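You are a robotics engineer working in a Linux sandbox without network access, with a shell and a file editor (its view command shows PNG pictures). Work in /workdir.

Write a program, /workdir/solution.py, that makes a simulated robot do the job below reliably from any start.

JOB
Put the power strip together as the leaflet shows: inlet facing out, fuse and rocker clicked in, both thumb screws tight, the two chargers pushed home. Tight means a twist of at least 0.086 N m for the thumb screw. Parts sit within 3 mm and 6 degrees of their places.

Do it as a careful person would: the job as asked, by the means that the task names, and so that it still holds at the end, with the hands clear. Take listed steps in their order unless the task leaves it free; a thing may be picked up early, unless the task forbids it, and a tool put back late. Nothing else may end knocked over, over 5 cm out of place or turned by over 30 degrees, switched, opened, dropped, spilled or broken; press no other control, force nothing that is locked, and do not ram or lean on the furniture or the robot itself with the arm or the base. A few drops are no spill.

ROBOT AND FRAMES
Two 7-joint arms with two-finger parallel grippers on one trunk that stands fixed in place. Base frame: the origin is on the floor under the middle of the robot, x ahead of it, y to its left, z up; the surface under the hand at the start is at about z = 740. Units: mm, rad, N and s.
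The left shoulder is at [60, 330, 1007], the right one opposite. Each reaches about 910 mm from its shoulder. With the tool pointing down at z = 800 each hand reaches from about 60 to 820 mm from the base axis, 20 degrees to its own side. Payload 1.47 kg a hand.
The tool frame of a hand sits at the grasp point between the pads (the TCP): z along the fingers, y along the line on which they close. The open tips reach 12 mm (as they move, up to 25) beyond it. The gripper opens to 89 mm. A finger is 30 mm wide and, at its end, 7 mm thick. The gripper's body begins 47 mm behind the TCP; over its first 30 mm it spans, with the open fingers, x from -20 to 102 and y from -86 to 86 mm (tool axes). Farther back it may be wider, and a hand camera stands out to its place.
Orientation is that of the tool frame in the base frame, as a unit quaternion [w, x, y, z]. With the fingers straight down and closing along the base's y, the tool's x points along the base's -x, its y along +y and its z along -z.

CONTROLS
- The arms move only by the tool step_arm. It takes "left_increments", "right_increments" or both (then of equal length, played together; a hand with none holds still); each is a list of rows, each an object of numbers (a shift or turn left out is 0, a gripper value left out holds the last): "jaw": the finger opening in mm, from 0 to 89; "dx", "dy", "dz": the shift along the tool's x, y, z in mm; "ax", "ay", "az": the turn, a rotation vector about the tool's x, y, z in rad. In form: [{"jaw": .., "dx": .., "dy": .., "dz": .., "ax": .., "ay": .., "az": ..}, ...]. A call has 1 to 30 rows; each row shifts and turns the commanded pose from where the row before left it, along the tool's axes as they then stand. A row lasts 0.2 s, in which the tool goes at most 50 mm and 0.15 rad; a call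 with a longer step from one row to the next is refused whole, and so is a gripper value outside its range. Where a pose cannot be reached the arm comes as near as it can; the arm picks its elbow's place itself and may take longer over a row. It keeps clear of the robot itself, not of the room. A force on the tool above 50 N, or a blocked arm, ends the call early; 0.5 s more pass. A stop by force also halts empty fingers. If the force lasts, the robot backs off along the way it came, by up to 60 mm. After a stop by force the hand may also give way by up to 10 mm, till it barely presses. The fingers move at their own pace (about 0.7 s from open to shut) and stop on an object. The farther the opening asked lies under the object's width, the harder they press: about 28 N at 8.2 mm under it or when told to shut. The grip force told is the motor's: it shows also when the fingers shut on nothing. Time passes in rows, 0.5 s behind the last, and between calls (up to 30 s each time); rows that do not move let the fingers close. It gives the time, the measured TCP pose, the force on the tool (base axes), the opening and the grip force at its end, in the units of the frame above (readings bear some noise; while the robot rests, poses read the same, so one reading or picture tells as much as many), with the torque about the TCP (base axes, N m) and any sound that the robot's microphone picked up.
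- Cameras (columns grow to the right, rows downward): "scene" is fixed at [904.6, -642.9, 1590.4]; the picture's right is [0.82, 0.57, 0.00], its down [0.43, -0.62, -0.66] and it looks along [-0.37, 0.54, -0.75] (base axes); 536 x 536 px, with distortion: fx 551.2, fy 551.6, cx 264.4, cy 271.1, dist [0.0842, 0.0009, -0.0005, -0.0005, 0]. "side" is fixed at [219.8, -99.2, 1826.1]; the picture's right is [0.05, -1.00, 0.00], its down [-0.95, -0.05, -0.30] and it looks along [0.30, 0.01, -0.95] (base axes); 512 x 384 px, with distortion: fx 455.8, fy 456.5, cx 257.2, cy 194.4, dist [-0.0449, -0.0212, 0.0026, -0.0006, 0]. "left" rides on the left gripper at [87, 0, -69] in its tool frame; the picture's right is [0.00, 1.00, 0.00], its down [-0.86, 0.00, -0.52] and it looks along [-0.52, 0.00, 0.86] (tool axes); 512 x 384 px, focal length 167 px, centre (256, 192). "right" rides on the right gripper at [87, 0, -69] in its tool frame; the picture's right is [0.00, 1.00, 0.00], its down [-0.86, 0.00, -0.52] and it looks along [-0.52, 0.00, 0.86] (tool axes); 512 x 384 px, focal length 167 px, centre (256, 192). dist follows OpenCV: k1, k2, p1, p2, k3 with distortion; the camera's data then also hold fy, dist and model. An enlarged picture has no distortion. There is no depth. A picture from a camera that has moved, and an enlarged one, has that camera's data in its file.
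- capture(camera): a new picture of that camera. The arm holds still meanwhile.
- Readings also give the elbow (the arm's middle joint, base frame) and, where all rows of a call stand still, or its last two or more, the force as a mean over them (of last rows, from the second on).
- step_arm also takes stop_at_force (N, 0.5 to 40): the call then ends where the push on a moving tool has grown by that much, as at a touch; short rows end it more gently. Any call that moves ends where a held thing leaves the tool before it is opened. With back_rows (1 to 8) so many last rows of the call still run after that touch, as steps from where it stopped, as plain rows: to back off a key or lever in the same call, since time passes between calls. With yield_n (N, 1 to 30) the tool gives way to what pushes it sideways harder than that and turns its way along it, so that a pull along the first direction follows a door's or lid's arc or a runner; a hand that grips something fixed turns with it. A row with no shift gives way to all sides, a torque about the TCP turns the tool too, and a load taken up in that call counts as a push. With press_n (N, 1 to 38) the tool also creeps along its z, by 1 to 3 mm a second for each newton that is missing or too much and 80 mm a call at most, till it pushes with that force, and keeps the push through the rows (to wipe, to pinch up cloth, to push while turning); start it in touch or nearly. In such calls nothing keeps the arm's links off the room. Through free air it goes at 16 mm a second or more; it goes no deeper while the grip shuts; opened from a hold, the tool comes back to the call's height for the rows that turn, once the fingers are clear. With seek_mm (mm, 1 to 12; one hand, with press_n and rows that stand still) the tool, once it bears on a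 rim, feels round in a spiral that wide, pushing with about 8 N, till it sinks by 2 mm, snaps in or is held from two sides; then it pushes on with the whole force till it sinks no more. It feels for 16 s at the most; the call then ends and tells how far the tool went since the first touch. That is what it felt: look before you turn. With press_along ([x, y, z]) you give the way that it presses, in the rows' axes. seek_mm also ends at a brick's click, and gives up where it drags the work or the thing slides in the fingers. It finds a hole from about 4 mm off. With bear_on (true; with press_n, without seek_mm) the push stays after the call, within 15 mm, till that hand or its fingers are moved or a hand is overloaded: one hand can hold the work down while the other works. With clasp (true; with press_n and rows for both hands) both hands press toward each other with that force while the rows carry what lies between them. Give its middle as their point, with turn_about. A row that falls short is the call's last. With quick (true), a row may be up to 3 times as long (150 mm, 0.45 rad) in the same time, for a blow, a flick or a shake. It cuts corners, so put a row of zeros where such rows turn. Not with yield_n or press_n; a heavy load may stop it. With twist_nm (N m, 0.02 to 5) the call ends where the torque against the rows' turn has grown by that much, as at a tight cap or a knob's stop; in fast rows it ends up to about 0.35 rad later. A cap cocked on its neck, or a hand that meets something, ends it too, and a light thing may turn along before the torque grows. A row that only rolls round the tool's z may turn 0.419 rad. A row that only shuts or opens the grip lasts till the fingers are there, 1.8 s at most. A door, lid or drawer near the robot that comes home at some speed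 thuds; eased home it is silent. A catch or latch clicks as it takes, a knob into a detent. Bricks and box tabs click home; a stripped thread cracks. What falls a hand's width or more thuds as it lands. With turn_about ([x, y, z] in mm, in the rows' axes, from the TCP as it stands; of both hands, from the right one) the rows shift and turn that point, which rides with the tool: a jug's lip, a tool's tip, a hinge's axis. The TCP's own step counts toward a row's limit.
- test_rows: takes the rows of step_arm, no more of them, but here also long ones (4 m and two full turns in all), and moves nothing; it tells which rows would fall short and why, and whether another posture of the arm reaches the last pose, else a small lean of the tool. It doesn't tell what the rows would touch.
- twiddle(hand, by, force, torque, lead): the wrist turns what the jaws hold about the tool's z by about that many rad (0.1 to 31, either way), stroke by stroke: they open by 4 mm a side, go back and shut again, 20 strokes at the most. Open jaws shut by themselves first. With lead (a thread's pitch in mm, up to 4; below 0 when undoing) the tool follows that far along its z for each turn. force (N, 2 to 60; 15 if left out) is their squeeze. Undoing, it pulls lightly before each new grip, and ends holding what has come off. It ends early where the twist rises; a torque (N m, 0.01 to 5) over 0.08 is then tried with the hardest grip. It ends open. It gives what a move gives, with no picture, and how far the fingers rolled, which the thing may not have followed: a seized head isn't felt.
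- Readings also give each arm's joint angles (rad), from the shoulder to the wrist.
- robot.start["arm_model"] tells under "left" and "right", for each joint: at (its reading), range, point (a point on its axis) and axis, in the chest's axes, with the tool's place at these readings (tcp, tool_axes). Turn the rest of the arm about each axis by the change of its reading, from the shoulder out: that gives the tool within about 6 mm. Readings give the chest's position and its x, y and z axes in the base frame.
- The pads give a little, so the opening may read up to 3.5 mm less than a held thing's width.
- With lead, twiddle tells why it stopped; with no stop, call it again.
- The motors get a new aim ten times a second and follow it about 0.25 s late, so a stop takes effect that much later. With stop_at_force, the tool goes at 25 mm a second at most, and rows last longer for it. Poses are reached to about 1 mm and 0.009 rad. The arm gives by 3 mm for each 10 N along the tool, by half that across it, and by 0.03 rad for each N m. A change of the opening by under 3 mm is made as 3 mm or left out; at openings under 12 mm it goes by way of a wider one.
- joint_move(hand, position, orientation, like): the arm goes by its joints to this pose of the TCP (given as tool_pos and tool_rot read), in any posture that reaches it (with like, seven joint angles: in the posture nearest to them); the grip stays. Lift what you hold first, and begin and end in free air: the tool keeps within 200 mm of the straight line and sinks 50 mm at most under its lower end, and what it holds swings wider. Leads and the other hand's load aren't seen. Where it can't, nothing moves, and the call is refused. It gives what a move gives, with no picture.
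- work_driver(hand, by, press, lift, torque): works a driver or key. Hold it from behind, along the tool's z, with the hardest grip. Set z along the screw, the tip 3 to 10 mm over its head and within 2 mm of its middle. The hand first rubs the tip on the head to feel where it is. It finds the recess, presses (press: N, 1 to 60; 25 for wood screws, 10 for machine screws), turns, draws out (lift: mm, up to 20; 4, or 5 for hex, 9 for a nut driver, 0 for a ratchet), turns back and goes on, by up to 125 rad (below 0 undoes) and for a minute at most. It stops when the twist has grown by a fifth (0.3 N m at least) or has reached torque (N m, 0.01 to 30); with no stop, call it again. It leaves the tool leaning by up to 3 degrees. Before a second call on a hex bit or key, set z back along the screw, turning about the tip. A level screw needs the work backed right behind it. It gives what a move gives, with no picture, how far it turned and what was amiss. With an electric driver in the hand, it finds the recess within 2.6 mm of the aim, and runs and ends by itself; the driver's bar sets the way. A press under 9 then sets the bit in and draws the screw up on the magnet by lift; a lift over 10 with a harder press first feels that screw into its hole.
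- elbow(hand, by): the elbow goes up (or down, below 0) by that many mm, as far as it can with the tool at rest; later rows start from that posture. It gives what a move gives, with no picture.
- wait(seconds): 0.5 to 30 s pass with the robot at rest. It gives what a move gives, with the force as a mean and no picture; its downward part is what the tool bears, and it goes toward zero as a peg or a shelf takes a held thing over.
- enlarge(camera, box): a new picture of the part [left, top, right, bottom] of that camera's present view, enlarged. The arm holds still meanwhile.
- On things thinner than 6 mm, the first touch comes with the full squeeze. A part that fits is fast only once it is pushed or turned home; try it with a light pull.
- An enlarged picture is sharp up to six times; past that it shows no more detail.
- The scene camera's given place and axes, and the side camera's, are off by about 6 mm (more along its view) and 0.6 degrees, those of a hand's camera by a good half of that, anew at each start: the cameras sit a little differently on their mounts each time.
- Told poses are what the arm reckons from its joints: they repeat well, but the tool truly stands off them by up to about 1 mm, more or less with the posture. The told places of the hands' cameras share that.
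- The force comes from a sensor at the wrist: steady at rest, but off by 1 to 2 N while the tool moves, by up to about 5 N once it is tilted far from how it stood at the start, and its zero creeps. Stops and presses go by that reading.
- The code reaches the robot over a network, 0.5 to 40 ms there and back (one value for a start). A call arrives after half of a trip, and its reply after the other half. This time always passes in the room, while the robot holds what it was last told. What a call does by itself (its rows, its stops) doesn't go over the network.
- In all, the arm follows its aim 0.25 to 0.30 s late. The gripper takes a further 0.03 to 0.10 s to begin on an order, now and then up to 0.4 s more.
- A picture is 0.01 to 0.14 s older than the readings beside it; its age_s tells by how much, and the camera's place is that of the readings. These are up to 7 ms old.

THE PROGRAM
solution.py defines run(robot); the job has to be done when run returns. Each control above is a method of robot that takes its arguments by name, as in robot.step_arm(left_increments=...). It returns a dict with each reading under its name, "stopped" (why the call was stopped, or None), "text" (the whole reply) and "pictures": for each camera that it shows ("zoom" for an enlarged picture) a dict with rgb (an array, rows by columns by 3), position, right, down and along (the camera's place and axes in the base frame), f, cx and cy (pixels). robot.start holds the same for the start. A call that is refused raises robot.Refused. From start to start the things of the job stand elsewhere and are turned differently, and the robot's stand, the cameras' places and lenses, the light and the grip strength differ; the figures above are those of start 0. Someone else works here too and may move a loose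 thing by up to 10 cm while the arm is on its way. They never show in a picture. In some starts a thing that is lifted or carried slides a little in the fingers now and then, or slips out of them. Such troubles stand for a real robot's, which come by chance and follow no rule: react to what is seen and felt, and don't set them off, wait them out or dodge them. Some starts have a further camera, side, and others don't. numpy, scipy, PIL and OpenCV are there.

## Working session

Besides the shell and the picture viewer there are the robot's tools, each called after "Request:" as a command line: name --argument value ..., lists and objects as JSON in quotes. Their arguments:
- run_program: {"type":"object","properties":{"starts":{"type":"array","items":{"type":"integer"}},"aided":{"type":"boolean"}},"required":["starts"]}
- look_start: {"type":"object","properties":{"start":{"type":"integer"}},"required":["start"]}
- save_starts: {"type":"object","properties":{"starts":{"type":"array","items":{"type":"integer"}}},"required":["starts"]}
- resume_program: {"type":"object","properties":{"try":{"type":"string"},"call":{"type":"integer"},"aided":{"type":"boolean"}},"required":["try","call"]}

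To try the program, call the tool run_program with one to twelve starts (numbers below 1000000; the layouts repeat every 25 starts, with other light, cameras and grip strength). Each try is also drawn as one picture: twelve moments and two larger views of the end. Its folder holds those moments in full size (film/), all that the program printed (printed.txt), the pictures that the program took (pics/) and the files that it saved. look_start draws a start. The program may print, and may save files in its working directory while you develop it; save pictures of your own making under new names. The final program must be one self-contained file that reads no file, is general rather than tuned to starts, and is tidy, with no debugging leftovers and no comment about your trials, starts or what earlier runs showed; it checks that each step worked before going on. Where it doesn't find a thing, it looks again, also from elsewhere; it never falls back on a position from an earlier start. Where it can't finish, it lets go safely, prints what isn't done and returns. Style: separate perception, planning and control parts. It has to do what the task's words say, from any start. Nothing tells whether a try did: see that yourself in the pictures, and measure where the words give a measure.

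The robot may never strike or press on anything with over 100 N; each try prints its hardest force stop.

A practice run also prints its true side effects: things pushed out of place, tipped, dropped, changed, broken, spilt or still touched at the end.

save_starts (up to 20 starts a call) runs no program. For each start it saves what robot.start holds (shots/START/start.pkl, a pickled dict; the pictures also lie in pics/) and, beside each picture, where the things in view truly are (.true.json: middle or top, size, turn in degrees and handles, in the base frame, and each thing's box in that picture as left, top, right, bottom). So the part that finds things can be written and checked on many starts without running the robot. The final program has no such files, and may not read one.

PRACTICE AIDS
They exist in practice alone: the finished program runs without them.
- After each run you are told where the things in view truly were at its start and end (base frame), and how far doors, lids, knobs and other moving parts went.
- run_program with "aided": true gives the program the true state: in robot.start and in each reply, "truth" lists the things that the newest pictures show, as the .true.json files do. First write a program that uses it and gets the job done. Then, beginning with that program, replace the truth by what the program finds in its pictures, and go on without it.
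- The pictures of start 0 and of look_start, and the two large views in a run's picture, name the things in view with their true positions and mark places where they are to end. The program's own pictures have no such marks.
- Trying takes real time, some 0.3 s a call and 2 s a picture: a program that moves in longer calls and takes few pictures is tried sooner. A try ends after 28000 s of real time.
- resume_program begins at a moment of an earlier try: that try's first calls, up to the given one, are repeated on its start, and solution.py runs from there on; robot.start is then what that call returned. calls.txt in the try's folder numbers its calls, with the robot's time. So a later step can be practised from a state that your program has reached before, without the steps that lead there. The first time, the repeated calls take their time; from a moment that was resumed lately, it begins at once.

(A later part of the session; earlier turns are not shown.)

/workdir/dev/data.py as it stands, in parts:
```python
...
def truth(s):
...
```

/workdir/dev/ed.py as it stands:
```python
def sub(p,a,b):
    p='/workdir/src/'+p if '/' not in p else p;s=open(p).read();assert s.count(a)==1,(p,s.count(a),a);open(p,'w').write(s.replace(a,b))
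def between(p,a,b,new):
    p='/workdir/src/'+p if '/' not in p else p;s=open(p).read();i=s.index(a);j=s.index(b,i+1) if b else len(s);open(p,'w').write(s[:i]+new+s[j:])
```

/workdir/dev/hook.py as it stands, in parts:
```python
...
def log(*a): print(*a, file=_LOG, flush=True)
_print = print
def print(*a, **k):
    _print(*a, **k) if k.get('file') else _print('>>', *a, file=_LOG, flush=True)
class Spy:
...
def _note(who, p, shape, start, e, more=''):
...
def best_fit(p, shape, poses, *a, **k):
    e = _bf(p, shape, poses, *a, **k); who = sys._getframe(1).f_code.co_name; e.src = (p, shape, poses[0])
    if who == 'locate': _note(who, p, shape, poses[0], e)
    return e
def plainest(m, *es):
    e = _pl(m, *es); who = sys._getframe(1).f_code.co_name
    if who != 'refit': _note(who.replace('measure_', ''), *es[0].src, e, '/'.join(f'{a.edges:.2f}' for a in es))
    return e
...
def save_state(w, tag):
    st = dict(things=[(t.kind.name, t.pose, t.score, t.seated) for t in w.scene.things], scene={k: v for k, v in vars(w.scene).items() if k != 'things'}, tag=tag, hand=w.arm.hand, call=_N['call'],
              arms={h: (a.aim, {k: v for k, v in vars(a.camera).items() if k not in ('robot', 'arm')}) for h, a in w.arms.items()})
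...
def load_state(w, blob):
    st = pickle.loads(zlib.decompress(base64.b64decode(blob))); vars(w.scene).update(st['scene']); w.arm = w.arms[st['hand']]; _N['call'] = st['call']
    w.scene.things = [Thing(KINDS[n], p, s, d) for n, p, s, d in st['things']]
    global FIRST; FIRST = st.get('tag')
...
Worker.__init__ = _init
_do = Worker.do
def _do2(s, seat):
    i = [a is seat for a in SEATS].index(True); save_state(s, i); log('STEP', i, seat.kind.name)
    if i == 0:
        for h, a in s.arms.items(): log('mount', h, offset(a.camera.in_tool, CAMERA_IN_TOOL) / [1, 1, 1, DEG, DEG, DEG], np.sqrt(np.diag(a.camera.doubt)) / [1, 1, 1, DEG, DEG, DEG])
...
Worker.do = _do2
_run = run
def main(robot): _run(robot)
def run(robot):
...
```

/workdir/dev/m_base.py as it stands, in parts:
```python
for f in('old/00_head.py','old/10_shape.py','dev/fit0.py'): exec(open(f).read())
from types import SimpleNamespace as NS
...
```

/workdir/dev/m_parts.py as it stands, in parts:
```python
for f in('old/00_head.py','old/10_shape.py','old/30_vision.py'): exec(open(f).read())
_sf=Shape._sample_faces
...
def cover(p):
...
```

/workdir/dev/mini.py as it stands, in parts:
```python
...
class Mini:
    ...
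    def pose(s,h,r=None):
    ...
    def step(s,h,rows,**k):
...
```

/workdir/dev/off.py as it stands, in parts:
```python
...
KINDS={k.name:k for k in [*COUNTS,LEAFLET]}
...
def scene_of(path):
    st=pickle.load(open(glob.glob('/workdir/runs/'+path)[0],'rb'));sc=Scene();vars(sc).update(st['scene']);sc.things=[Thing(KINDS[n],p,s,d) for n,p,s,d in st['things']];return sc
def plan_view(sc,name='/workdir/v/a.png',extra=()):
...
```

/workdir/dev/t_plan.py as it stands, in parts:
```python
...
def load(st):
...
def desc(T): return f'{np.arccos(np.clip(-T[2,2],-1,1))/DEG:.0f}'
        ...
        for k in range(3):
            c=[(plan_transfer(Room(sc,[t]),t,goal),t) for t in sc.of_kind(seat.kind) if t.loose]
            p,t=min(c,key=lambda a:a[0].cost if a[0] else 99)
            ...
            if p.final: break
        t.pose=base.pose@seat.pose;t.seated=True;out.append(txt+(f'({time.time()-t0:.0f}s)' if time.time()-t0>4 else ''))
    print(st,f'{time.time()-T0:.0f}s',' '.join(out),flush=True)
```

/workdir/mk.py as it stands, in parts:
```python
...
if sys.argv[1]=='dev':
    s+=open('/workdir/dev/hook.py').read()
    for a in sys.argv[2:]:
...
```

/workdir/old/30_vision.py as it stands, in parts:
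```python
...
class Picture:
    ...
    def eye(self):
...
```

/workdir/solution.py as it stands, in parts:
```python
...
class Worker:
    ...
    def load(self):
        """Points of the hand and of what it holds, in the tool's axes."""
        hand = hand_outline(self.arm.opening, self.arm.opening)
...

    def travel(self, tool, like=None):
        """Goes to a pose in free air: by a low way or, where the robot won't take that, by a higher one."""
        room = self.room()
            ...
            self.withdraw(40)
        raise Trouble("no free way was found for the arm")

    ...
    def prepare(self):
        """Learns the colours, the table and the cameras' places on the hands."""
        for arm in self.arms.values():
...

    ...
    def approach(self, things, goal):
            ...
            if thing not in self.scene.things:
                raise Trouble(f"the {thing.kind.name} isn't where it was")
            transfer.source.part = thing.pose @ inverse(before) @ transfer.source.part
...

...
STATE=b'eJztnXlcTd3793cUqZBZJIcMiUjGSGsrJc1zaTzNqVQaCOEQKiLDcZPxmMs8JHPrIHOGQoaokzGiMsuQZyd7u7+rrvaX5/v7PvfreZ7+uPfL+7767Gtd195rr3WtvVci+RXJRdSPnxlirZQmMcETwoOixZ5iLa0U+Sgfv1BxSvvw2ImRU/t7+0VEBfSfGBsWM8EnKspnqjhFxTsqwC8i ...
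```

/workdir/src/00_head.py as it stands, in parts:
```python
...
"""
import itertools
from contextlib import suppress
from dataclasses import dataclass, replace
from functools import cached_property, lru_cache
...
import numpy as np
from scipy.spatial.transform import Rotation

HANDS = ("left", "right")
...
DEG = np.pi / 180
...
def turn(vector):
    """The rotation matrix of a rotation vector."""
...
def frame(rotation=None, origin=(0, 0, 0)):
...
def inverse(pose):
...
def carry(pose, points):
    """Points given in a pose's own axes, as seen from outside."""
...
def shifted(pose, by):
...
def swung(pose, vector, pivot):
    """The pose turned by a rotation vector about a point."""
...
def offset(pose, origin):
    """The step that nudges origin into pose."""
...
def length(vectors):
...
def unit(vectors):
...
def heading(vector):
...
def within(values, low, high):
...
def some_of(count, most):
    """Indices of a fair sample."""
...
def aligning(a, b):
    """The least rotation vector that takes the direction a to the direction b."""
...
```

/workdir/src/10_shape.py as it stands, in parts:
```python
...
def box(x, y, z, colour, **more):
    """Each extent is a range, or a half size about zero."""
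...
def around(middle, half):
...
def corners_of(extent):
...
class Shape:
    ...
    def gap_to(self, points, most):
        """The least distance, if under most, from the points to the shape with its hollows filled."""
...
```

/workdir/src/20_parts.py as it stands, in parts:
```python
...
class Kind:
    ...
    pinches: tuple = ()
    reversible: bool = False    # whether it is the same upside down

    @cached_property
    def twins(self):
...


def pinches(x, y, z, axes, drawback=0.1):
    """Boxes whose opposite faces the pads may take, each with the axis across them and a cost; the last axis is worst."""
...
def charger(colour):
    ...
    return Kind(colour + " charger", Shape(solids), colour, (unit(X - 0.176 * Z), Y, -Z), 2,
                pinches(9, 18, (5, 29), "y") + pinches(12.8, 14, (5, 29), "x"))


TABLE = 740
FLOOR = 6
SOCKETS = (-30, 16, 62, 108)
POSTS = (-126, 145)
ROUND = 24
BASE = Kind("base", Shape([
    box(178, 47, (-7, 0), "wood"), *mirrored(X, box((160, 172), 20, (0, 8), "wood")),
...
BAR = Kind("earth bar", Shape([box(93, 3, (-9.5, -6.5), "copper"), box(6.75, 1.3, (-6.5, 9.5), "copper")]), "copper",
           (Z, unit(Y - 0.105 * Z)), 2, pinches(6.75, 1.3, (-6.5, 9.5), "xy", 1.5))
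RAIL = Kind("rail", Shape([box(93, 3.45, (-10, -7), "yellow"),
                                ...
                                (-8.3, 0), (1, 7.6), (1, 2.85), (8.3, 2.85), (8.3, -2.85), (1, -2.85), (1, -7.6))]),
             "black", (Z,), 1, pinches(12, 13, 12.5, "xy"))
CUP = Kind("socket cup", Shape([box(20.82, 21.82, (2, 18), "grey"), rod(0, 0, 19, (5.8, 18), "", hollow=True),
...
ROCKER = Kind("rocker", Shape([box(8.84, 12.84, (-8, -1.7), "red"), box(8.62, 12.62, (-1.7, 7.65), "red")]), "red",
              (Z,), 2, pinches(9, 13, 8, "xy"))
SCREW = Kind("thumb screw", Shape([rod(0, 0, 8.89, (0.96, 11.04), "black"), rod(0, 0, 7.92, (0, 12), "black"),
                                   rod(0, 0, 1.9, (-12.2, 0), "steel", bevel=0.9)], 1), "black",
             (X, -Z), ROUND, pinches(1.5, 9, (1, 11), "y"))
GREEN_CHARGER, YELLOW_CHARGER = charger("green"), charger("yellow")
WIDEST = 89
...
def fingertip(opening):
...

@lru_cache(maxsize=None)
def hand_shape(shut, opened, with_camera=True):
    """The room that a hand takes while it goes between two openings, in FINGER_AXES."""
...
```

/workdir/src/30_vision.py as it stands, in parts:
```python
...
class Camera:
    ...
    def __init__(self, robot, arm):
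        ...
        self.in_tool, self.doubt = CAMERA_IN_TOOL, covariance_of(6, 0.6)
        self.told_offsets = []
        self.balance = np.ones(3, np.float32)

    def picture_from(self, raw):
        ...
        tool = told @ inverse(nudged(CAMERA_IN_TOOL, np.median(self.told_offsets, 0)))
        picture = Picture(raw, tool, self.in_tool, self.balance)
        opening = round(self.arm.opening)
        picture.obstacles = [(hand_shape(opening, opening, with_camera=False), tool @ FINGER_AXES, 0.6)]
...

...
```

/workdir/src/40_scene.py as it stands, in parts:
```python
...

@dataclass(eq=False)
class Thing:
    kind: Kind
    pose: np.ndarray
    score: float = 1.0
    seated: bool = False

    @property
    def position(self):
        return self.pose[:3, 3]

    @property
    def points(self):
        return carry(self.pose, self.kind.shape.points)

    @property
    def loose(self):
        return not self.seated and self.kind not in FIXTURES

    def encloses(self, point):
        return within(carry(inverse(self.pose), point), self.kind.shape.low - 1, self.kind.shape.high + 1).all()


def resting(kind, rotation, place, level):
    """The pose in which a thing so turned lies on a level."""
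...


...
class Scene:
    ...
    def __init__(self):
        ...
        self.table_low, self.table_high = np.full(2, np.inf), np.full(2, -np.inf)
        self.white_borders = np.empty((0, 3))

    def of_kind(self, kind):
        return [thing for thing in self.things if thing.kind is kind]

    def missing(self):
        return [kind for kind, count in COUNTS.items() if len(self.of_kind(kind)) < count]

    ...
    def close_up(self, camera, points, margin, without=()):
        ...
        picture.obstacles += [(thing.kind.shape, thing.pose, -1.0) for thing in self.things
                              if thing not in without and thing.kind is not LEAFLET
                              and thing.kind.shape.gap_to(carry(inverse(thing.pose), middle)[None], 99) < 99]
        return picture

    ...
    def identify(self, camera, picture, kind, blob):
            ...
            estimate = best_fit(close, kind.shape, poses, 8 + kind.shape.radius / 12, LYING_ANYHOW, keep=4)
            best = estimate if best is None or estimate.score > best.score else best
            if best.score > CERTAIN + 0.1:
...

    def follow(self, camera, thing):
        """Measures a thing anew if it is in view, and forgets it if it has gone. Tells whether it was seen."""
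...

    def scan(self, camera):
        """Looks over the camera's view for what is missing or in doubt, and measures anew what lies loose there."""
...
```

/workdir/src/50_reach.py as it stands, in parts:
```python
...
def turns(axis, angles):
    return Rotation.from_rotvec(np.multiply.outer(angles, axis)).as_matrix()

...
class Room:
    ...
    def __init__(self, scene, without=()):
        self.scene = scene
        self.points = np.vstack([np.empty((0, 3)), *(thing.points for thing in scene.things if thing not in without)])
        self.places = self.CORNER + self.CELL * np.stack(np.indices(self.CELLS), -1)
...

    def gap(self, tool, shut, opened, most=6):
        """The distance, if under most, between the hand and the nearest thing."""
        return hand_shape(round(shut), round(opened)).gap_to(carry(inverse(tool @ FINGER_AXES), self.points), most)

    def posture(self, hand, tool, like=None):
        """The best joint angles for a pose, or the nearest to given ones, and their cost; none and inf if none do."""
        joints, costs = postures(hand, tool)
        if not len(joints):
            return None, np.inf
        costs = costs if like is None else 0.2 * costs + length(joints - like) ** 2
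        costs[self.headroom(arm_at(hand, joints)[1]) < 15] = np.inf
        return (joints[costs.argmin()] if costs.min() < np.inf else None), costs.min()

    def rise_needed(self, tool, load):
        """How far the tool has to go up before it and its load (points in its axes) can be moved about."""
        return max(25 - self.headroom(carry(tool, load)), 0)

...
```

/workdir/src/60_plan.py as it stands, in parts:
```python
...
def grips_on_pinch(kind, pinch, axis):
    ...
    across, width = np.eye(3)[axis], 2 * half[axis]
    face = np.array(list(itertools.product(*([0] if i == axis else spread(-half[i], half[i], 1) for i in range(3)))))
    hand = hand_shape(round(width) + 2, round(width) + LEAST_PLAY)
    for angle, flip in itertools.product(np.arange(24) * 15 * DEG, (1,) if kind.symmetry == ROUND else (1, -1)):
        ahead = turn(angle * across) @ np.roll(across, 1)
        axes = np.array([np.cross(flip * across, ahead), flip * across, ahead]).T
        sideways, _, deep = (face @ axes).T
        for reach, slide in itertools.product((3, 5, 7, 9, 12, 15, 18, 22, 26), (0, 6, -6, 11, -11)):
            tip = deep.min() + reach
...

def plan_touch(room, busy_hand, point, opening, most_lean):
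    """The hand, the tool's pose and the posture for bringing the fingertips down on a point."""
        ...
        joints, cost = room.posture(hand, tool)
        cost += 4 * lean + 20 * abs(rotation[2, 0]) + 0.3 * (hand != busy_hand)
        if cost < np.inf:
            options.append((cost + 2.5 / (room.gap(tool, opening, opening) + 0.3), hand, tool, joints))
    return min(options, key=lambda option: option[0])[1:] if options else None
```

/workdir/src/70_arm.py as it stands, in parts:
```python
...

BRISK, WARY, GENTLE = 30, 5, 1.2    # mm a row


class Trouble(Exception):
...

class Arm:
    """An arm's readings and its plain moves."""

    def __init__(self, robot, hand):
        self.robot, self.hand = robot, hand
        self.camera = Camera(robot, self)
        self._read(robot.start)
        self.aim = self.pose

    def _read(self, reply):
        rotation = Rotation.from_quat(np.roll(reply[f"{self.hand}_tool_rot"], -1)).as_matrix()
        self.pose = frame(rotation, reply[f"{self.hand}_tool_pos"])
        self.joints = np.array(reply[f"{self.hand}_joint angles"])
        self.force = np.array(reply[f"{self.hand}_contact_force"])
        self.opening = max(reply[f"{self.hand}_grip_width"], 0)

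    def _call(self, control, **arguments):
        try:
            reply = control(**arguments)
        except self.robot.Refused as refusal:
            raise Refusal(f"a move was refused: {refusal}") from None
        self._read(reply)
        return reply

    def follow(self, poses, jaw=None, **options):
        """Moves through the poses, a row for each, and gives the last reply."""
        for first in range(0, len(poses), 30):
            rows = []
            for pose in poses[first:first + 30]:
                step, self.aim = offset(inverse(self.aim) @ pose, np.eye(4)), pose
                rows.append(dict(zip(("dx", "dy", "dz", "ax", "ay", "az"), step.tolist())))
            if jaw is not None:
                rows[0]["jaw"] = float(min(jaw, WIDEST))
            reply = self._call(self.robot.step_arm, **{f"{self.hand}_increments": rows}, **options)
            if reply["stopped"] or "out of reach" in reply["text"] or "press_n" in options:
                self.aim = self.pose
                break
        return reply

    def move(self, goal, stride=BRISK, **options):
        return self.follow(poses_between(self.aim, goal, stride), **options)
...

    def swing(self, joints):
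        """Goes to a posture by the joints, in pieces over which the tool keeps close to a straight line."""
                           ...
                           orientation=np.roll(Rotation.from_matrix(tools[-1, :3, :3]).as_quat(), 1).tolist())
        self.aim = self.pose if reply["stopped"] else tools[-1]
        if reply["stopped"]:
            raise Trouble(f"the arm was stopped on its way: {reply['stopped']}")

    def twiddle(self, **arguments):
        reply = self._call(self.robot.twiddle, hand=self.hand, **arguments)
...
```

```bash
cd /workdir && cp -r src old/src_c3 && python3 - <<'E'
exec(open('/workdir/dev/ed.py').read())
sub('50_reach.py','''    return Rotation.from_rotvec(np.multiply.outer(angles, axis)).as_matrix()''','''    """The rotation matrices for many angles about one axis."""
    skew, angles = np.cross(np.eye(3), axis), angles[:, None, None]
    return np.eye(3) + np.sin(angles) * skew + (1 - np.cos(angles)) * (skew @ skew)''')
sub('50_reach.py','''        if not len(joints):
            return None, np.inf
        costs = costs if like is None else 0.2 * costs + length(joints - like) ** 2
        costs[self.headroom(arm_at(hand, joints)[1]) < 15] = np.inf
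        return (joints[costs.argmin()] if costs.min() < np.inf else None), costs.min()
''','''        costs = costs if like is None else 0.2 * costs + length(joints - like) ** 2
        for index in np.split(costs.argsort(), [1]) if len(joints) else ():
            clear = index[self.headroom(arm_at(hand, joints[index])[1]) > 15]
            if len(clear):
                return joints[clear[0]], costs[clear[0]]
        return None, np.inf
''')
sub('20_parts.py','''(X, -Z), ROUND, pinches(1.5, 9, (1, 11), "y"))''','''(X, -Z), ROUND, pinches(1.5, 9, (1, 11), "y") + pinches(1.5, 1.5, 12, "z"))''')
sub('20_parts.py','''pinches(9, 18, (5, 29), "y") + pinches(12.8, 14, (5, 29), "x"))''','''pinches(9, 18, (5, 29), "y") + pinches(12.8, 14, (5, 29), "x") + pinches(1.5, 9.5, 32, "z", 1.5))''')
sub('20_parts.py','''"black", (Z,), 1,''','''"black", (Z, X, -X, Y, -Y, -Z), 1,''')
sub('20_parts.py','''(Z,), 2, pinches(9, 13, 8, "xy"))''','''(Z, X, Y, -Z), 2, pinches(9, 13, 8, "xy"))''')
sub('40_scene.py','''        self.white_borders = np.empty((0, 3))
''','''        self.white_borders = np.empty((0, 3))
        self.setbacks = []          # poses of the tool at which something went wrong
''')
between('60_plan.py','@lru_cache(maxsize=None)\ndef grips_of','def plan_touch','''class Grips:
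    """Grips, with their tool poses, their costs and the corners of their hands as arrays."""

    def __init__(self, grips):
        self.each = grips
        self.tools, self.costs = np.array([grip.tool for grip in grips]), np.float32([grip.cost for grip in grips])
        self.outlines = np.array([carry(grip.tool, hand_outline(grip.width, grip.opening())) for grip in grips])


@lru_cache(maxsize=None)
def grips_of(kind):
    grips = [replace(grip, cost=grip.cost + drawback) for pinch, axis, drawback in kind.pinches
             for grip in grips_on_pinch(kind, pinch, axis)]
    return Grips([grip for grip in grips if grip.cost < 4.5])


@dataclass
class Hold:
    """A part's pose and the posture of the arm that holds it there."""
    part: np.ndarray
    joints: np.ndarray


@dataclass
class Transfer:
    """One carry of a part: which hand takes it how, where from and where to, and the cost of its whole route."""
    hand: str
    grip: Grip
    source: Hold
    target: Hold
    cost: float
    final: bool


class Placement:
    """A part at a pose, and what it costs either hand to hold it there by each grip.

    The costs begin as estimates and are worked out in full only for the grips that come into question."""
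    ALLOWANCE = 0.4

    def __init__(self, room, kind, pose, grips, lean_weight=0.6):
        self.room, self.grips, self.joints = room, grips, {}
        twins = pose @ kind.twins
        self.twins = twins[(np.abs(twins[:, 2, :3] @ grips.tools[:, :3, 1].T) < 0.55).any(1)]
        tools = self.twins[:, None] @ grips.tools
        lean, cant = np.arccos(np.clip(-tools[..., 2, 2], -1, 1)), np.abs(tools[..., 2, 1])
        height = (grips.outlines @ self.twins[:, 2, :3].T).min(1).T + pose[2, 3] - TABLE
        costs = np.where((height > 0.1) & (lean < 92 * DEG) & (cant < 0.55), grips.costs / 2, np.inf)
        costs += lean_weight * lean ** 2 + 3 * cant + 0.6 / np.clip(height, 1, 4) + room.misgivings(tools)
        flanges = tools[..., :3, 3] - WRIST_TO_TCP[2] * tools[..., :3, 2]
        self.costs = self.ALLOWANCE + np.float32([
            costs + np.interp(length(flanges - SHOULDERS[hand]), (660, 725), (0, 0.3), right=np.inf) for hand in HANDS])
        self.lowest = self.costs.min(1, initial=np.inf)

    def work_out(self, hand, twin, index):
        grip = self.grips.each[index]
        tool = self.twins[twin] @ grip.tool
        gap, joints, cost = self.room.gap(tool, grip.width, grip.opening()), None, np.inf
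        if gap > 0.2:
            joints, cost = self.room.posture(HANDS[hand], tool)
        else:
            self.costs[:, twin, index] = np.inf
        self.joints[hand, twin, index] = joints
        self.costs[hand, twin, index] += cost + closeness(gap) - self.ALLOWANCE
        self.lowest[:, index] = self.costs[:, :, index].min(1)

    def hold(self, hand, index):
        """The cheapest way for a hand to hold the part by a grip, or None if its cost had to be worked out first."""
        key = hand, self.costs[hand, :, index].argmin(), index
        return Hold(self.twins[key[1]], self.joints[key]) if key in self.joints else self.work_out(*key)


def closeness(gap):
    """The cost of passing things so closely."""
    return 2.5 / (gap + 0.3) - 0.39


def cheapest_route(source, stops, targets, limit):
    """The first carry of the cheapest route to one of the targets, by way of any of the stops."""
    nodes = [source, *targets, *stops]
    lowest = np.array([node.lowest.ravel() for node in nodes])
    links = np.array([(row + lowest).min(1) for row in lowest], float)
    while targets:
        costs, before = dijkstra(links + STOP_COST, indices=0, return_predecessors=True)
        route = [1 + costs[1:1 + len(targets)].argmin()]
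        if costs[route[0]] - STOP_COST >= limit:
            break
        while route[0]:
            route.insert(0, before[route[0]])
        keys = [(node, *divmod((lowest[a] + lowest[b]).argmin(), len(source.grips.each)))
                for a, b in itertools.pairwise(route) for node in (a, b)]
        changed = next((node for node, hand, index in sorted(keys) if not nodes[node].hold(hand, index)), None)
        if changed is None:
            _, hand, index = keys[0]
            return Transfer(HANDS[hand], source.grips.each[index], source.hold(hand, index),
                            nodes[route[1]].hold(hand, index), costs[route[-1]] - STOP_COST, len(route) == 2)
        lowest[changed] = nodes[changed].lowest.ravel()
        links[changed] = links[:, changed] = (lowest[changed] + lowest).min(1)
    return None


def table_stops(room, kind, near, grips):
    """Free places to put a part down, in each way that it can lie: close to a point, and where both hands reach."""
    places = room.places[::4, ::4][room.elbow_room[::4, ::4] > 25]
    reaches = np.array([length(places - SHOULDERS[hand][:2]) for hand in HANDS])
    drawbacks = (0.1 * np.abs(reaches.min(0) - 480) + 0.03 * length(places - near[:2]),
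                 0.15 * np.maximum(reaches.max(0), 560))
    failures = sum(30 * (length(places - tool[:2, 3]) < 50) for tool in room.scene.setbacks)
    stops = []
    for up, yaw in itertools.product(kind.rests, np.arange(12) * 30 * DEG):
        if abs(up[2]) < 1 or yaw < 1.99 * np.pi / kind.symmetry:
            rotation = turn(yaw * Z) @ turn(aligning(up, Z))
            outline = (kind.shape.points[some_of(len(kind.shape.points), 80)] @ rotation.T)[:, :2]
            space = np.minimum(room.elbow_room[room.cells(places[:, None] + outline)].min(1), 55)
            for index in {(space - drawback - failures - 1e3 * (space < 15)).argmax() for drawback in drawbacks}:
                stops.append(Placement(room, kind, resting(kind, rotation, places[index], TABLE), grips))
    return stops


def plan_transfer(scene, thing, goal=None):
    """The next carry that brings a part toward a goal pose or, if there is none, out of the way.

    A part that no hand reaches squarely is taken askew, as if it were tipped toward the robot."""
    room, kind, grips = Room(scene, [thing]), thing.kind, grips_of(thing.kind)
    source, direct = Placement(room, kind, thing.pose, grips), None
    if goal is not None:
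        target = Placement(room, kind, goal, grips, lean_weight=1.0)
        direct = cheapest_route(source, [], [target], 9)
        if direct and direct.cost < 5:
            return direct
    stops = table_stops(room, kind, thing.position, grips)
    axis = max([*thing.pose[:3, :3].T, *-thing.pose[:3, :3].T], key=lambda direction: -direction[1])
    for tip in (0, 10, 15, 20, 25):
        source = Placement(room, kind, swung(thing.pose, tip * DEG * axis, thing.position), grips) if tip else source
        best = cheapest_route(source, *(([], stops) if goal is None else (stops, [target])), direct.cost if direct else 30)
        if best or direct:
            return replace(best, final=best.final and goal is not None) if best else direct
    return None


def plan_release(placements, hand):
    """The best hold at one of these placements for a hand that has its part already, and so only one grip."""
    while True:
        best = min(placements, key=lambda placement: placement.lowest[HANDS.index(hand), 0])
        if best.lowest[HANDS.index(hand), 0] == np.inf:
            return None
        if hold := best.hold(HANDS.index(hand), 0):
            return hold


''')
sub('60_plan.py','(0, 6, -6, 11, -11)','(0, 6, -6, 11, -11, 14, -14)')
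sub('60_plan.py','''0.3 * (hand != busy_hand)
''','''0.3 * (hand != busy_hand) + room.misgivings(tool)
''')
sub('60_plan.py','cost + 2.5 / (room.gap(tool, opening, opening) + 0.3)','cost + closeness(room.gap(tool, opening, opening))')
sub('50_reach.py','''    def posture(self''','''    def misgivings(self, tools):
        """A cost for poses of the tool like those at which something has gone wrong."""
        return sum(2.5 * np.exp(-(((tools - failed) * (2.2, 2.2, 2.2, 0.03)) ** 2).sum((-1, -2)))
                   for failed in self.scene.setbacks)

    def posture(self''')
sub('00_head.py','from scipy.spatial','from scipy.sparse.csgraph import dijkstra\nfrom scipy.spatial')
sub('dev/t_plan.py','plan_transfer(Room(sc,[t]),t,goal)','plan_transfer(sc,t,goal)')
sub('dev/t_plan.py',"out.append(txt+(f'({time.time()-t0:.0f}s)' if time.time()-t0>4 else ''))","out+=[txt+(f'({time.time()-t0:.0f}s)' if time.time()-t0>4 else '')]*int(not p or k>0 or p.cost>2.9 or time.time()-t0>4 or seat.kind is COVER)")
sub('dev/t_plan.py','range(3)','range(5)')
E
export OMP_NUM_THREADS=1; python3 - <<'E'
exec(open('/workdir/dev/off.py').read())
print(np.abs(turns(Y,np.array([.3]))[0]-turn(.3*Y)).max())
for k in COUNTS:
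    if k.pinches: t=time.time();print(k.name,len(grips_of(k).each),round(time.time()-t,1),end='; ')
E
timeout 500 python3 dev/t_plan.py 228 354 406 532 659 712 > /tmp/p1.txt 2>&1 & timeout 500 python3 dev/t_plan.py 840 916 1017 1120 1224 101 > /tmp/p2.txt 2>&1; wait; cat /tmp/p1.txt /tmp/p2.txt
```

```text
0.0
cover 1461 2.3; socket cup 5216 2.9; green charger 6504 4.1; yellow charger 6504 4.0; switch block 5508 2.1; rail 2547 2.9; earth bar 1218 1.7; inlet 5600 2.1; rocker 5584 2.0; thumb screw 2840 1.2; fuse 2679 0.9; 228 52s rail:l15>15,2.5(6s) fuse:l0>0,4.3(12s) cove:r0>0,1.0 thum:r30>60,5.1(6s) thum:l15>75,5.1 gree:r55>45,2.8(4s) yell:l40>60,2.8(4s)
354 22s eart:l45>45,4.9 rail:l30>30,3.5 fuse:r0>0,4.3(9s) cove:r0>0,1.8 thum:r30>60,5.2(5s) thum:l60>30,7.1 gree:l40>60,3.9 yell:r25>75,3.3
406 88s fuse:l0>0,4.4(9s) cove:r0>0,1.0 thum:l15>75,4.9(37s) thum:NONE[ 520. -203.  752.](36s) gree:l21>75,5.2 yell:r35>60,4.4
532 19s rail:l33>30,3.4 fuse:l0>0,4.2(5s) cove:r36>30,3.6 thum:l12>75,4.3 thum:l0>90,5.3 gree:r55>45,2.9 yell:l10>10,6.7+r55>45,2.8
659 16s rail:l28>30,4.4 fuse:l0>0,4.4(7s) cove:r33>30,3.2 thum:l60>30,5.5 thum:l15>90,7.0 gree:r58>45,2.9 yell:r55>45,3.8
712 31s eart:l30>30,3.6 rail:r27>30,3.1 rail:l30>30,3.8 fuse:r0>0,4.3(9s) cove:r0>0,1.7 thum:r15>90,6.7(8s) thum:r15>0,10.6+r60>30,4.5(8s) gree:r26>25,5.8+l55>45,2.8
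840 82s eart:l30>30,3.6 rail:l30>30,3.0 rail:l45>45,3.5 fuse:r0>0,4.5(10s) sock:r0>0,1.2(7s) sock:r0>0,1.2(8s) sock:r30>30,4.1+r0>0,1.2(7s) cove:r29>15,3.5 thum:r15>15,9.0+l60>30,4.4(17s) thum:l0>0,9.7+r60>30,4.5(5s) gree:l43>60,4.5
916 24s eart:NONE[700. 327. 742.] fuse:r0>0,4.2(6s) cove:r0>0,1.1 thum:l30>60,5.1(7s) thum:r60>30,7.8 gree:l55>45,3.0 yell:l55>45,3.0
1017 19s rail:r30>30,3.0 fuse:r0>0,4.5(7s) cove:r0>0,1.0 thum:l60>30,4.6(5s) thum:l0>90,5.3 gree:r57>45,3.2 yell:r40>60,3.4
1120 12s rail:l30>30,3.4 fuse:r0>0,4.2(6s) cove:r0>0,1.1 thum:l63>30,4.6 thum:r26>60,5.2 yell:l55>45,3.1
1224 49s fuse:l0>0,3.9(39s) cove:r0>0,1.1 thum:l15>75,4.9 thum:r15>75,5.3 gree:l10>10,5.8+l55>45,2.8
101 25s eart:l30>30,3.5 rail:l30>30,3.0 rail:l43>45,4.1 fuse:r0>0,4.4(5s) cove:r45>45,3.1 thum:l15>75,4.7(10s) thum:r15>0,10.1+r60>30,4.5(6s) gree:l60>30,9.3+r60>30,2.5 yell:r34>60,4.1
```

```bash
cd /workdir && python3 - <<'E'
exec(open('/workdir/dev/ed.py').read())
sub('50_reach.py','''    def gap(self, tool, shut, opened, most=6):
        """The distance, if under most, between the hand and the nearest thing."""
        return hand_shape(round(shut), round(opened)).gap_to(carry(inverse(tool @ FINGER_AXES), self.points), most)
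''','''    def gap(self, tool, shut, opened, most=6):
        """The distance, if under most, between the hand and the nearest thing. The fingertips are tried first."""
        hand, to_hand = hand_shape(round(shut), round(opened)), inverse(tool @ FINGER_AXES)
        tips = tuple(carry(tool, 20 * Z).round(-1))
        if tips not in self._near:
            self._near[tips] = self.points[length(self.points - tips) < 35][::3]
        return hand.gap_to(carry(to_hand, self._near[tips]), 1) and hand.gap_to(carry(to_hand, self.points), most)
''')
sub('50_reach.py','        self.scene = scene\n','        self.scene, self._near = scene, {}\n')
E
cat > /tmp/a.py <<'E'
__name__='x';exec(open('/workdir/dev/t_plan.py').read())
sc=load(916);t=sc.of_kind(BAR)[0];print(t.pose,t.score,t.points[:,2].min(),[a for a in truth(916) if 'bar' in a['name']])
room=Room(sc,[t]);G=grips_of(BAR);src=Placement(room,BAR,t.pose,G)
print(np.isfinite(src.lowest).sum(1))
for g in np.flatnonzero(np.isfinite(src.lowest[0])):
    T=src.twins[src.costs[0,:,g].argmin()]@G.tools[g];print(g,G.costs[g],desc(T),room.gap(T,13.5,18.5),room.posture('left',T)[1])
im=plan_view(sc,None)[100:400,150:600];p=cv2.imread('/workdir/v/scan916.png');print(p.shape)
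cv2.imwrite('/workdir/v/a.png',np.hstack([cv2.resize(im,(750,500)),p[759+150:759+650,2024+100:2024+850]]))
E
OMP_NUM_THREADS=1 python3 /tmp/a.py
```

```text
[[  0.     0.1    0.99 700.33]
 [  1.    -0.    -0.   327.34]
 [  0.     0.99  -0.1  742.32]
 [  0.     0.     0.     1.  ]] 0.9687195420265198 740.01407354872 [{'name': 'copper earth bar', 'centre': [701.0, 327.0, 743.0], 'size': [186.0, 6.0, 19.0], 'yaw': 90.0, 'tilt': 96, 'foot_top_z': [738.0, 747.0], 'box': [279, 227, 342, 233]}]
[16  0]
37 3.1629982 9 6.0 3.9070714972553505e-06
53 3.1629982 9 6.0 0.23145129810901013
68 3.6169455 24 6.0 0.0857945651805302
70 3.4069755 24 6.0 0.08129027600992225
83 3.6169455 24 6.0 0.2373728382931078
85 3.4069755 24 6.0 0.2349945070254922
98 3.470949 39 6.0 0.014972039245083515
104 3.470949 39 2.4111483097076416 0.17894786538205087
110 3.470949 39 2.4111483097076416 0.17894786538205087
116 3.470949 39 6.0 0.014972039245083463
122 3.6169455 24 6.0 0.23737283829310774
124 3.4069755 24 6.0 0.23499450702549216
137 3.6169455 24 6.0 0.0857945651805302
139 3.4069755 24 6.0 0.08129027600992225
153 3.1629982 9 6.0 0.23145129810900994
169 3.1629982 9 6.0 3.907071497255613e-06
(768, 1536, 3)Traceback (most recent call last):
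  File "/tmp/a.py", line 8, in <module>
    cv2.imwrite('/workdir/v/a.png',np.hstack([cv2.resize(im,(750,500)),p[759+150:759+650,2024+100:2024+850]]))
                                   ~~~~~~~~~^^^^^^^^^^^^^^^^^^^^^^^^^^^^^^^^^^^^^^^^^^^^^^^^^^^^^^^^^^^^^^^^^
    return _nx.concatenate(arrs, 1, dtype=dtype, casting=casting)
           ~~~~~~~~~~~~~~~^^^^^^^^^^^^^^^^^^^^^^^^^^^^^^^^^^^^^^^
ValueError: all the input array dimensions except for the concatenation axis must match exactly, but along dimension 0, the array at index 0 has size 500 and the array at index 1 has size 0
```

View /workdir/v/a.png

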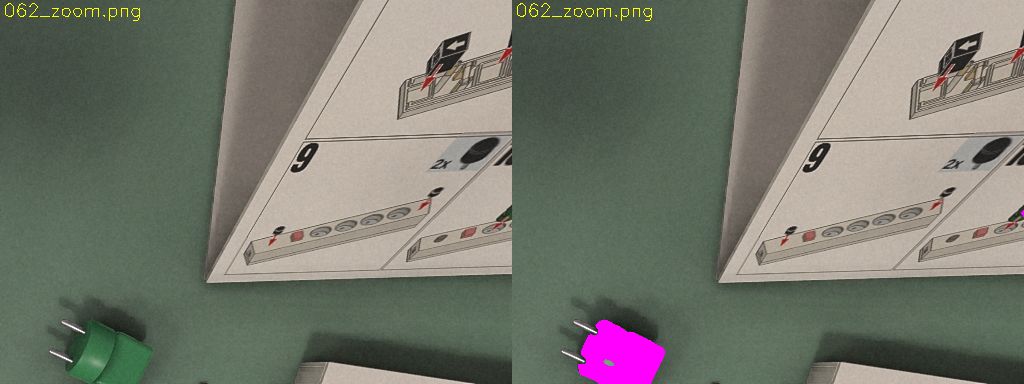

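```bash
cd /workdir && cat > /tmp/a.py <<'E'
__name__='x';exec(open('/workdir/dev/t_plan.py').read())
sc=load(916);t=sc.of_kind(BAR)[0];G=grips_of(BAR)
for tw in t.pose@BAR.twins[:1]:
  for g,o in zip(G.each,G.outlines):
    T=tw@g.tool;h=carry(tw,o)[:,2].min()-740
    if T[2,2]<-.5 and T[1,1]>.5 and h>-1.2: print(np.degrees(np.arcsin(T[0,2])).round(),round(g.cost,2),round(h,2),inverse(g.tool)[:3,3])
E
OMP_NUM_THREADS=1 python3 /tmp/a.py
```

```text
39.0 3.47 0.36 [15.06  0.   20.77]
24.0 3.62 1.09 [12.3   0.   23.66]
24.0 2.16 -0.73 [12.3   0.   21.66]
24.0 3.41 0.49 [15.3   0.   21.66]
9.0 2.28 -0.27 [12.45  0.   22.3 ]
9.0 3.16 0.2 [15.45  0.   22.3 ]
-36.0 4.37 0.73 [-9.7   0.   25.16]
-51.0 4.47 0.37 [-9.94  0.   26.89]
-51.0 2.87 -0.88 [-9.94  0.   24.89]
-51.0 3.41 0.19 [-12.94   0.    22.89]
```

```bash
cd /workdir && cat > /tmp/a.py <<'E'
__name__='x';exec(open('/workdir/dev/t_plan.py').read())
sc=load(916);t=sc.of_kind(BAR)[0];G=grips_of(BAR);room=Room(sc,[t])
st=table_stops(room,BAR,t.position,G);tg=Placement(room,BAR,sc.of_kind(BASE)[0].pose@SEATS[0].pose,G)
for s in st[::5]: print(s.twins[0][2,:3],s.twins[0][:3,3],np.isfinite(s.lowest).sum(1),(s.lowest+tg.lowest).min(),min((s.lowest+u.lowest).min() for u in st[:8]))
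for g,o in zip(G.each,G.outlines):
    T=t.pose@g.tool;h=carry(t.pose,o)[:,2].min()-740
    if T[2,2]<-.5 and T[1,1]>.5 and h>0: print(np.degrees(np.arcsin(T[0,2])).round(),g.tool[:3,2],o[:,2].min())
E
OMP_NUM_THREADS=1 python3 /tmp/a.py
```

```text
[0. 0. 1.] [540.  560.  749.5] [704   0] 1.9418347 1.9629223
[0. 0. 1.] [ 520.  -480.   749.5] [  0 704] 1.9418347 1.9629223
[0. 0. 1.] [ 520.  -460.   749.5] [  0 704] 1.9418347 1.9629223
[ 0.    0.99 -0.1 ] [ 500.  -520.   742.3] [ 0 24] 6.9219666 inf
[ 0.    0.99 -0.1 ] [460.  120.  742.3] [26 16] 6.2546673 inf
[ 0.    0.99 -0.1 ] [ 520.  -460.   742.3] [ 6 26] 6.2546673 inf
[ 0.    0.99 -0.1 ] [440.  200.  742.3] [26 22] 6.2546673 inf
39.0 [ 0.   -0.71  0.71] -172.32709874608332
24.0 [ 0.   -0.87  0.5 ] -141.38087173251702
24.0 [ 0.   -0.87  0.5 ] -137.7827955211637
9.0 [ 0.   -0.97  0.26] -116.73975035481907
-36.0 [ 0.   -0.87 -0.5 ] -55.02036144707733
-51.0 [ 0.   -0.71 -0.71] -18.42015929903072
-51.0 [ 0.   -0.71 -0.71] -23.369906767336552
```

```bash
cd /workdir && cat > /tmp/a.py <<'E'
__name__='x';exec(open('/workdir/dev/t_plan.py').read())
sc=load(916);t=sc.of_kind(BAR)[0];G=grips_of(BAR);room=Room(sc,[t])
for g,o in zip(G.each,G.outlines):
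    T=t.pose@g.tool;h=carry(t.pose,o)[:,2].min()-740
    if T[2,2]<-.5 and T[1,1]<-.5 and h>-1 and T[0,2]<0: print(np.degrees(np.arcsin(T[0,2])).round(),round(h,2),g.cost,inverse(g.tool)[:3,3],o[:,2].min(),carry(inverse(g.tool),o[o[:,2].argmin()]))
E
OMP_NUM_THREADS=1 python3 /tmp/a.py
```

```text
-36.0 0.73 4.366485704686749 [ 9.7   0.   25.16] -20.89580568682814 [-15.9   16.25  22.61]
```

```bash
cd /workdir && python3 - <<'E'
exec(open('/workdir/dev/ed.py').read())
# planner: grips straight down on a lying part, self-righting set-down
sub('20_parts.py','''    reversible: bool = False    # whether it is the same upside down
''','''    reversible: bool = False    # whether it is the same upside down
    self_righting: tuple = ()   # directions that may point up when it is let go, for it then falls upright
''')
sub('20_parts.py','''pinches(6.75, 1.3, (-6.5, 9.5), "xy", 1.5))''','''pinches(6.75, 1.3, (-6.5, 9.5), "xy", 1.5), self_righting=(unit(Z + 0.58 * Y),))''')
sub('60_plan.py','itertools.product(kind.rests, np.arange(12)','itertools.product(kind.rests + kind.self_righting, np.arange(12)')
sub('60_plan.py','''    for angle, flip in itertools.product(np.arange(24) * 15 * DEG, (1,) if kind.symmetry == ROUND else (1, -1)):
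        ahead = turn(angle * across) @ np.roll(across, 1)
''','''    approaches = [*turns(across, np.arange(24) * 15 * DEG) @ np.roll(across, 1),
                  *(-up for up in kind.rests if up @ across == 0 and np.abs(up).max() < 1)]
    for ahead, flip in itertools.product(approaches, (1,) if kind.symmetry == ROUND and axis < 2 else (1, -1)):
''')
between('60_plan.py','def plan_release',None,'''def best_hold(placements, hand, limit):
    """The best hold at one of these placements for a hand that has its part already, and so only one grip."""
    key = HANDS.index(hand), 0
    while (best := min(placements, key=lambda placement: placement.lowest[key])).lowest[key] < limit:
        if hold := best.hold(*key):
            return hold
    return None


def revise_transfer(scene, held, transfer, goal):
    """The carry as it can still be made if the part has come to sit otherwise in the fingers, or None."""
    room, kind, grip = Room(scene, [held.thing]), held.thing.kind, replace(transfer.grip, tool=inverse(held.pose))
    tips = corners_of(box(16, grip.width / 2, around(fingertip(grip.width), 1), ""))
    if length(carry(grip.tool, tips) - carry(transfer.grip.tool, tips)).max() < 2:
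        return transfer
    grips = Grips([replace(grip, cost=0)])
    for pose, limit in ((goal, 9 if transfer.final else 3), (transfer.target.part, 9)):
        if pose is not None and (hold := best_hold([Placement(room, kind, pose, grips)], transfer.hand, limit)):
            return replace(transfer, grip=grip, target=hold, final=pose is goal)
    hold = best_hold(table_stops(room, kind, held.thing.position, grips), transfer.hand, 9)
    return hold and replace(transfer, grip=grip, target=hold, final=False)


def plan_fetch(scene, things, goal):
    """The thing to take next and its carry: the handiest of these things, or else one that lies in their way."""
    neighbours = sorted((other for other in scene.things if other.loose and other not in things),
                        key=lambda other: min(other.distance_to(thing.position) for thing in things))
    for candidates, aim in [(things, goal), *(([other], None) for other in neighbours[:2])]:
        plans = [(thing, transfer) for thing in candidates if (transfer := plan_transfer(scene, thing, aim))]
        if plans:
            return min(plans, key=lambda plan: plan[1].cost)
    return None, None


def plan_touch(room, busy_hand, spot, opening, most_lean, yaws=12):
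    """The hand, the tool's pose and the posture for bringing the fingertips down on a spot.

    The fingers close along the spot's y, or one of so many directions spread evenly from there."""
    options, point = [], spot[:3, 3]
    for hand, lean, yaw in itertools.product(HANDS, np.arange(0, most_lean + 0.01, 5 * DEG), np.arange(yaws) / yaws):
        rotation = turn((2 * np.pi * yaw + heading(spot[:3, 0])) * Z) @ FINGERS_DOWN
        axis = unit(np.cross(Z, SHOULDERS[hand] - point))
        rotation = turn(lean * max([*rotation.T, *-rotation.T], key=axis.dot)) @ rotation
        tips = hand_outline(opening, opening) @ rotation.T
        tool = frame(rotation, point - tips[tips[:, 2] < tips[:, 2].min() + 0.5].mean(0))
        joints, cost = room.posture(hand, tool)
        cost += 4 * lean + 20 * abs(rotation[2, 0]) + 0.3 * (hand != busy_hand) + room.misgivings(tool)
        if cost < np.inf:
            options.append((cost + closeness(room.gap(tool, opening, opening)), hand, tool, joints))
    return min(options, key=lambda option: option[0])[1:] if options else None
''')
between('25_seats.py','@dataclass',None,'''@dataclass(eq=False)
class Seat:
    """Where a part belongs on the base, how far over that it is let go, and what then brings it home."""
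    kind: Kind
    pose: np.ndarray
    standoff: float = 0.0
    finish: str = ""


COVER_SEAT = Seat(COVER, frame(None, (0, 0, 28.5)))
SEATS = (Seat(BAR, frame(None, (39, 0, FLOOR + 9.5))),
         *(Seat(RAIL, frame(None, (39, y, FLOOR + 10))) for y in (9.5, -9.5)),
         Seat(FUSE, frame(turn(90 * DEG * X), (-104, 0, 18.5)), 4.5, "clip"),
         Seat(SWITCH, frame(None, (-76, 0, FLOOR + 19))),
         Seat(INLET, frame(None, (-144.5, 0, FLOOR + 12.5))),
         *(Seat(CUP, frame(None, (x, 0, FLOOR + 18))) for x in SOCKETS),
         COVER_SEAT,
         Seat(ROCKER, frame(None, (-76, 0, 46)), 2, "press"),
         *(Seat(SCREW, frame(None, (x, 0, 45)), 8.5, "screw") for x in POSTS),
         Seat(GREEN_CHARGER, frame(None, (SOCKETS[0], 0, 44.5)), 12, "press"),
         Seat(YELLOW_CHARGER, frame(None, (SOCKETS[2], 0, 44.5)), 12, "press"))
''')
# scene
sub('40_scene.py','''    score: float = 1.0
    seated: bool = False
''','''    score: float = 1.0
    seat: Seat = None
    pressings: int = 0

    @property
    def seated(self):
        return self.seat is not None
''')
sub('40_scene.py','''def resting(kind''','''    def distance_to(self, point):
        return self.kind.shape.gap_to(carry(inverse(self.pose), point)[None], 999)


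@dataclass
class Held:
    """A thing between the fingers, and its pose in the tool's axes."""
    thing: Thing
    pose: np.ndarray


def resting(kind''')
sub('40_scene.py','''.all()


    def distance_to''','''.all()

    def distance_to''')
sub('40_scene.py','''                              if thing not in without and thing.kind is not LEAFLET
                              and thing.kind.shape.gap_to(carry(inverse(thing.pose), middle)[None], 99) < 99]''','''                              if thing not in without and thing.kind is not LEAFLET and thing.distance_to(middle) < 99]''')
between('40_scene.py','    def follow(','    def scan(','''    def follow(self, camera, thing, forget=True):
        """Measures a thing anew if it is in view, and forgets it if it has gone. Tells whether it was seen."""
        if not camera.faces(thing.position):
            return False
        picture = self.close_up(camera, carry(thing.pose, thing.kind.shape.corners), 12, [thing])
        if picture.outline(thing.kind.shape, thing.pose, 200)[3] < 0.5:
            return False
        estimate = self.refit(picture, thing.kind, thing.pose, 9)
        if estimate.score > max(LIKELY - 0.06, 0.55 * thing.score):
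            thing.pose, thing.score = estimate.pose, estimate.score
            return True
        if forget:
            self.forget(thing)
        return False

    def forget(self, thing):
        self.things.remove(thing)
        self.last_places[thing.kind] = thing.position

''')
sub('40_scene.py','''        self.setbacks''','''        self.last_places = {}       # where a thing of each kind was last lost from sight
        self.setbacks''')
sub('40_scene.py','best = estimate if best is None or estimate.score > best.score else best','best = estimate if best is None or estimate.score > best.score + 0.04 else best')
E
cat > src/45_gauge.py <<'E'
@dataclass
class Misfit:
    """How far a part is off its seat: along the strip, across it and upward, and by what angle."""
    along: float
    across: float
    high: float
    angle: float

    def entered(self, seat):
        return np.hypot(self.along, self.across) < 2.8 and self.high < seat.standoff + 2.2 and self.angle < 12 * DEG

    def home(self):
        return np.hypot(self.along, self.across) < 2.4 and self.high < 1.8 and self.angle < 5 * DEG


def nearest_twin(kind, pose, like):
    return max(pose @ kind.twins, key=lambda twin: (twin[:3, :3] * like[:3, :3]).sum())


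def misfit_of(thing, home):
    shift, angles = np.split(offset(thing.pose, nearest_twin(thing.kind, home, thing.pose)), 2)
    angles = np.cross(angles, home[:3, 2]) if thing.kind.symmetry == ROUND else angles
    return Misfit(*shift @ turn(heading(home[:3, 0]) * Z), length(angles))


def expected_pose(scene, seat):
    return scene.of_kind(BASE)[0].pose @ seat.pose


def locate_seat(scene, camera, seat, held=None, margin=60):
    """Measures where a seat is, by the base around it or, once that is on, by the cover."""
    base = scene.of_kind(BASE)[0]
    guide = next((thing for thing in scene.things if thing.seat is COVER_SEAT and seat is not COVER_SEAT), base)
    on_base = np.eye(4) if guide is base else COVER_SEAT.pose
    picture = scene.close_up(camera, carry(base.pose @ seat.pose, seat.kind.shape.corners), margin,
                             [guide, held and held.thing])
    if held:
        picture.obstacles.append((held.thing.kind.shape, picture.tool @ held.pose, 1.0))
    level = resting(BASE, turn(heading(base.pose[:3, 0]) * Z), base.position, TABLE) @ on_base
    estimate = best_fit(picture, guide.kind.shape, [level], 3, covariance_of((1.5, 1.5, 0.4), (0.1, 0.1, 0.25)))
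    if estimate.edges > 0.4:
        base.pose = estimate.pose @ inverse(on_base)
        for thing in scene.things:
            thing.pose = base.pose @ thing.seat.pose if thing.seated else thing.pose
    return base.pose @ seat.pose


def inspect_seat(scene, camera, thing, seat):
    """Measures how a part lies in its seat. Gives None if it isn't made out there."""
    if not camera.faces(thing.position):
        return None
    shape, home = seat.kind.shape, locate_seat(scene, camera, seat, margin=18 if seat.finish == "clip" else 60)
    twin = nearest_twin(seat.kind, home, thing.pose)
    picture = scene.close_up(camera, carry(home, shape.corners), 14, [thing])
    raised = [shifted(twin, up * Z) for up in np.arange(0, seat.standoff + 7, 2.5)]
    estimate = plainest(0.06, best_fit(picture, shape, [twin], 1, covariance_of((0.7, 0.7, 0.1), (0.1, 0.1, 2))),
                        best_fit(picture, shape, [*raised, thing.pose], 1.5, covariance_of(0.7, 2.5), keep=4))
    if estimate.score < 0.3 or estimate.seen < 0.25:
        return None
    thing.pose = estimate.pose
    return misfit_of(thing, home)


def measure_held(camera, held, *other_poses):
    """Measures how a part sits between the fingers: as thought, or slid and turned. Tells whether it is seen there."""
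    shape = held.thing.kind.shape
    picture = camera.picture_of(carry(camera.arm.pose @ held.pose, shape.corners), 8)
    axes, tips = picture.tool[:3, :3], carry(picture.tool, 18 * Z)
    both = np.kron(np.eye(2), axes)
    poses = [swung(picture.tool @ pose, angle * DEG * axes[:, 1], tips)
             for pose in (held.pose, *other_poses) for angle in (0, 2, -2, 5, -5, 10, -10, 16, -16, 24, -24)]
    firm, slid = (both @ covariance_of(*doubts) @ both.T
                  for doubts in (((0.6, 0.5, 0.2), (0.5, 0.15, 0.7)), ((1, 0.5, 1), (1, 2, 0.7))))
    estimate = plainest(0.06, best_fit(picture, shape, poses[:1], 1.5, firm, axes.T[:2]),
                        best_fit(picture, shape, poses, 8, slid, axes.T[::2]))
    if estimate.score > 0.25:
        held.pose = inverse(picture.tool) @ estimate.pose
    return estimate.score > 0.25
E
python3 - <<'E'
exec(open('/workdir/dev/ed.py').read())
sub('30_vision.py','''        picture = Picture(raw, tool, self.in_tool, self.balance)
''','''        picture, self.last_tool = Picture(raw, tool, self.in_tool, self.balance), tool
''')
sub('30_vision.py','''        self.told_offsets = []
''','''        self.told_offsets, self.last_tool = [], None
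''')
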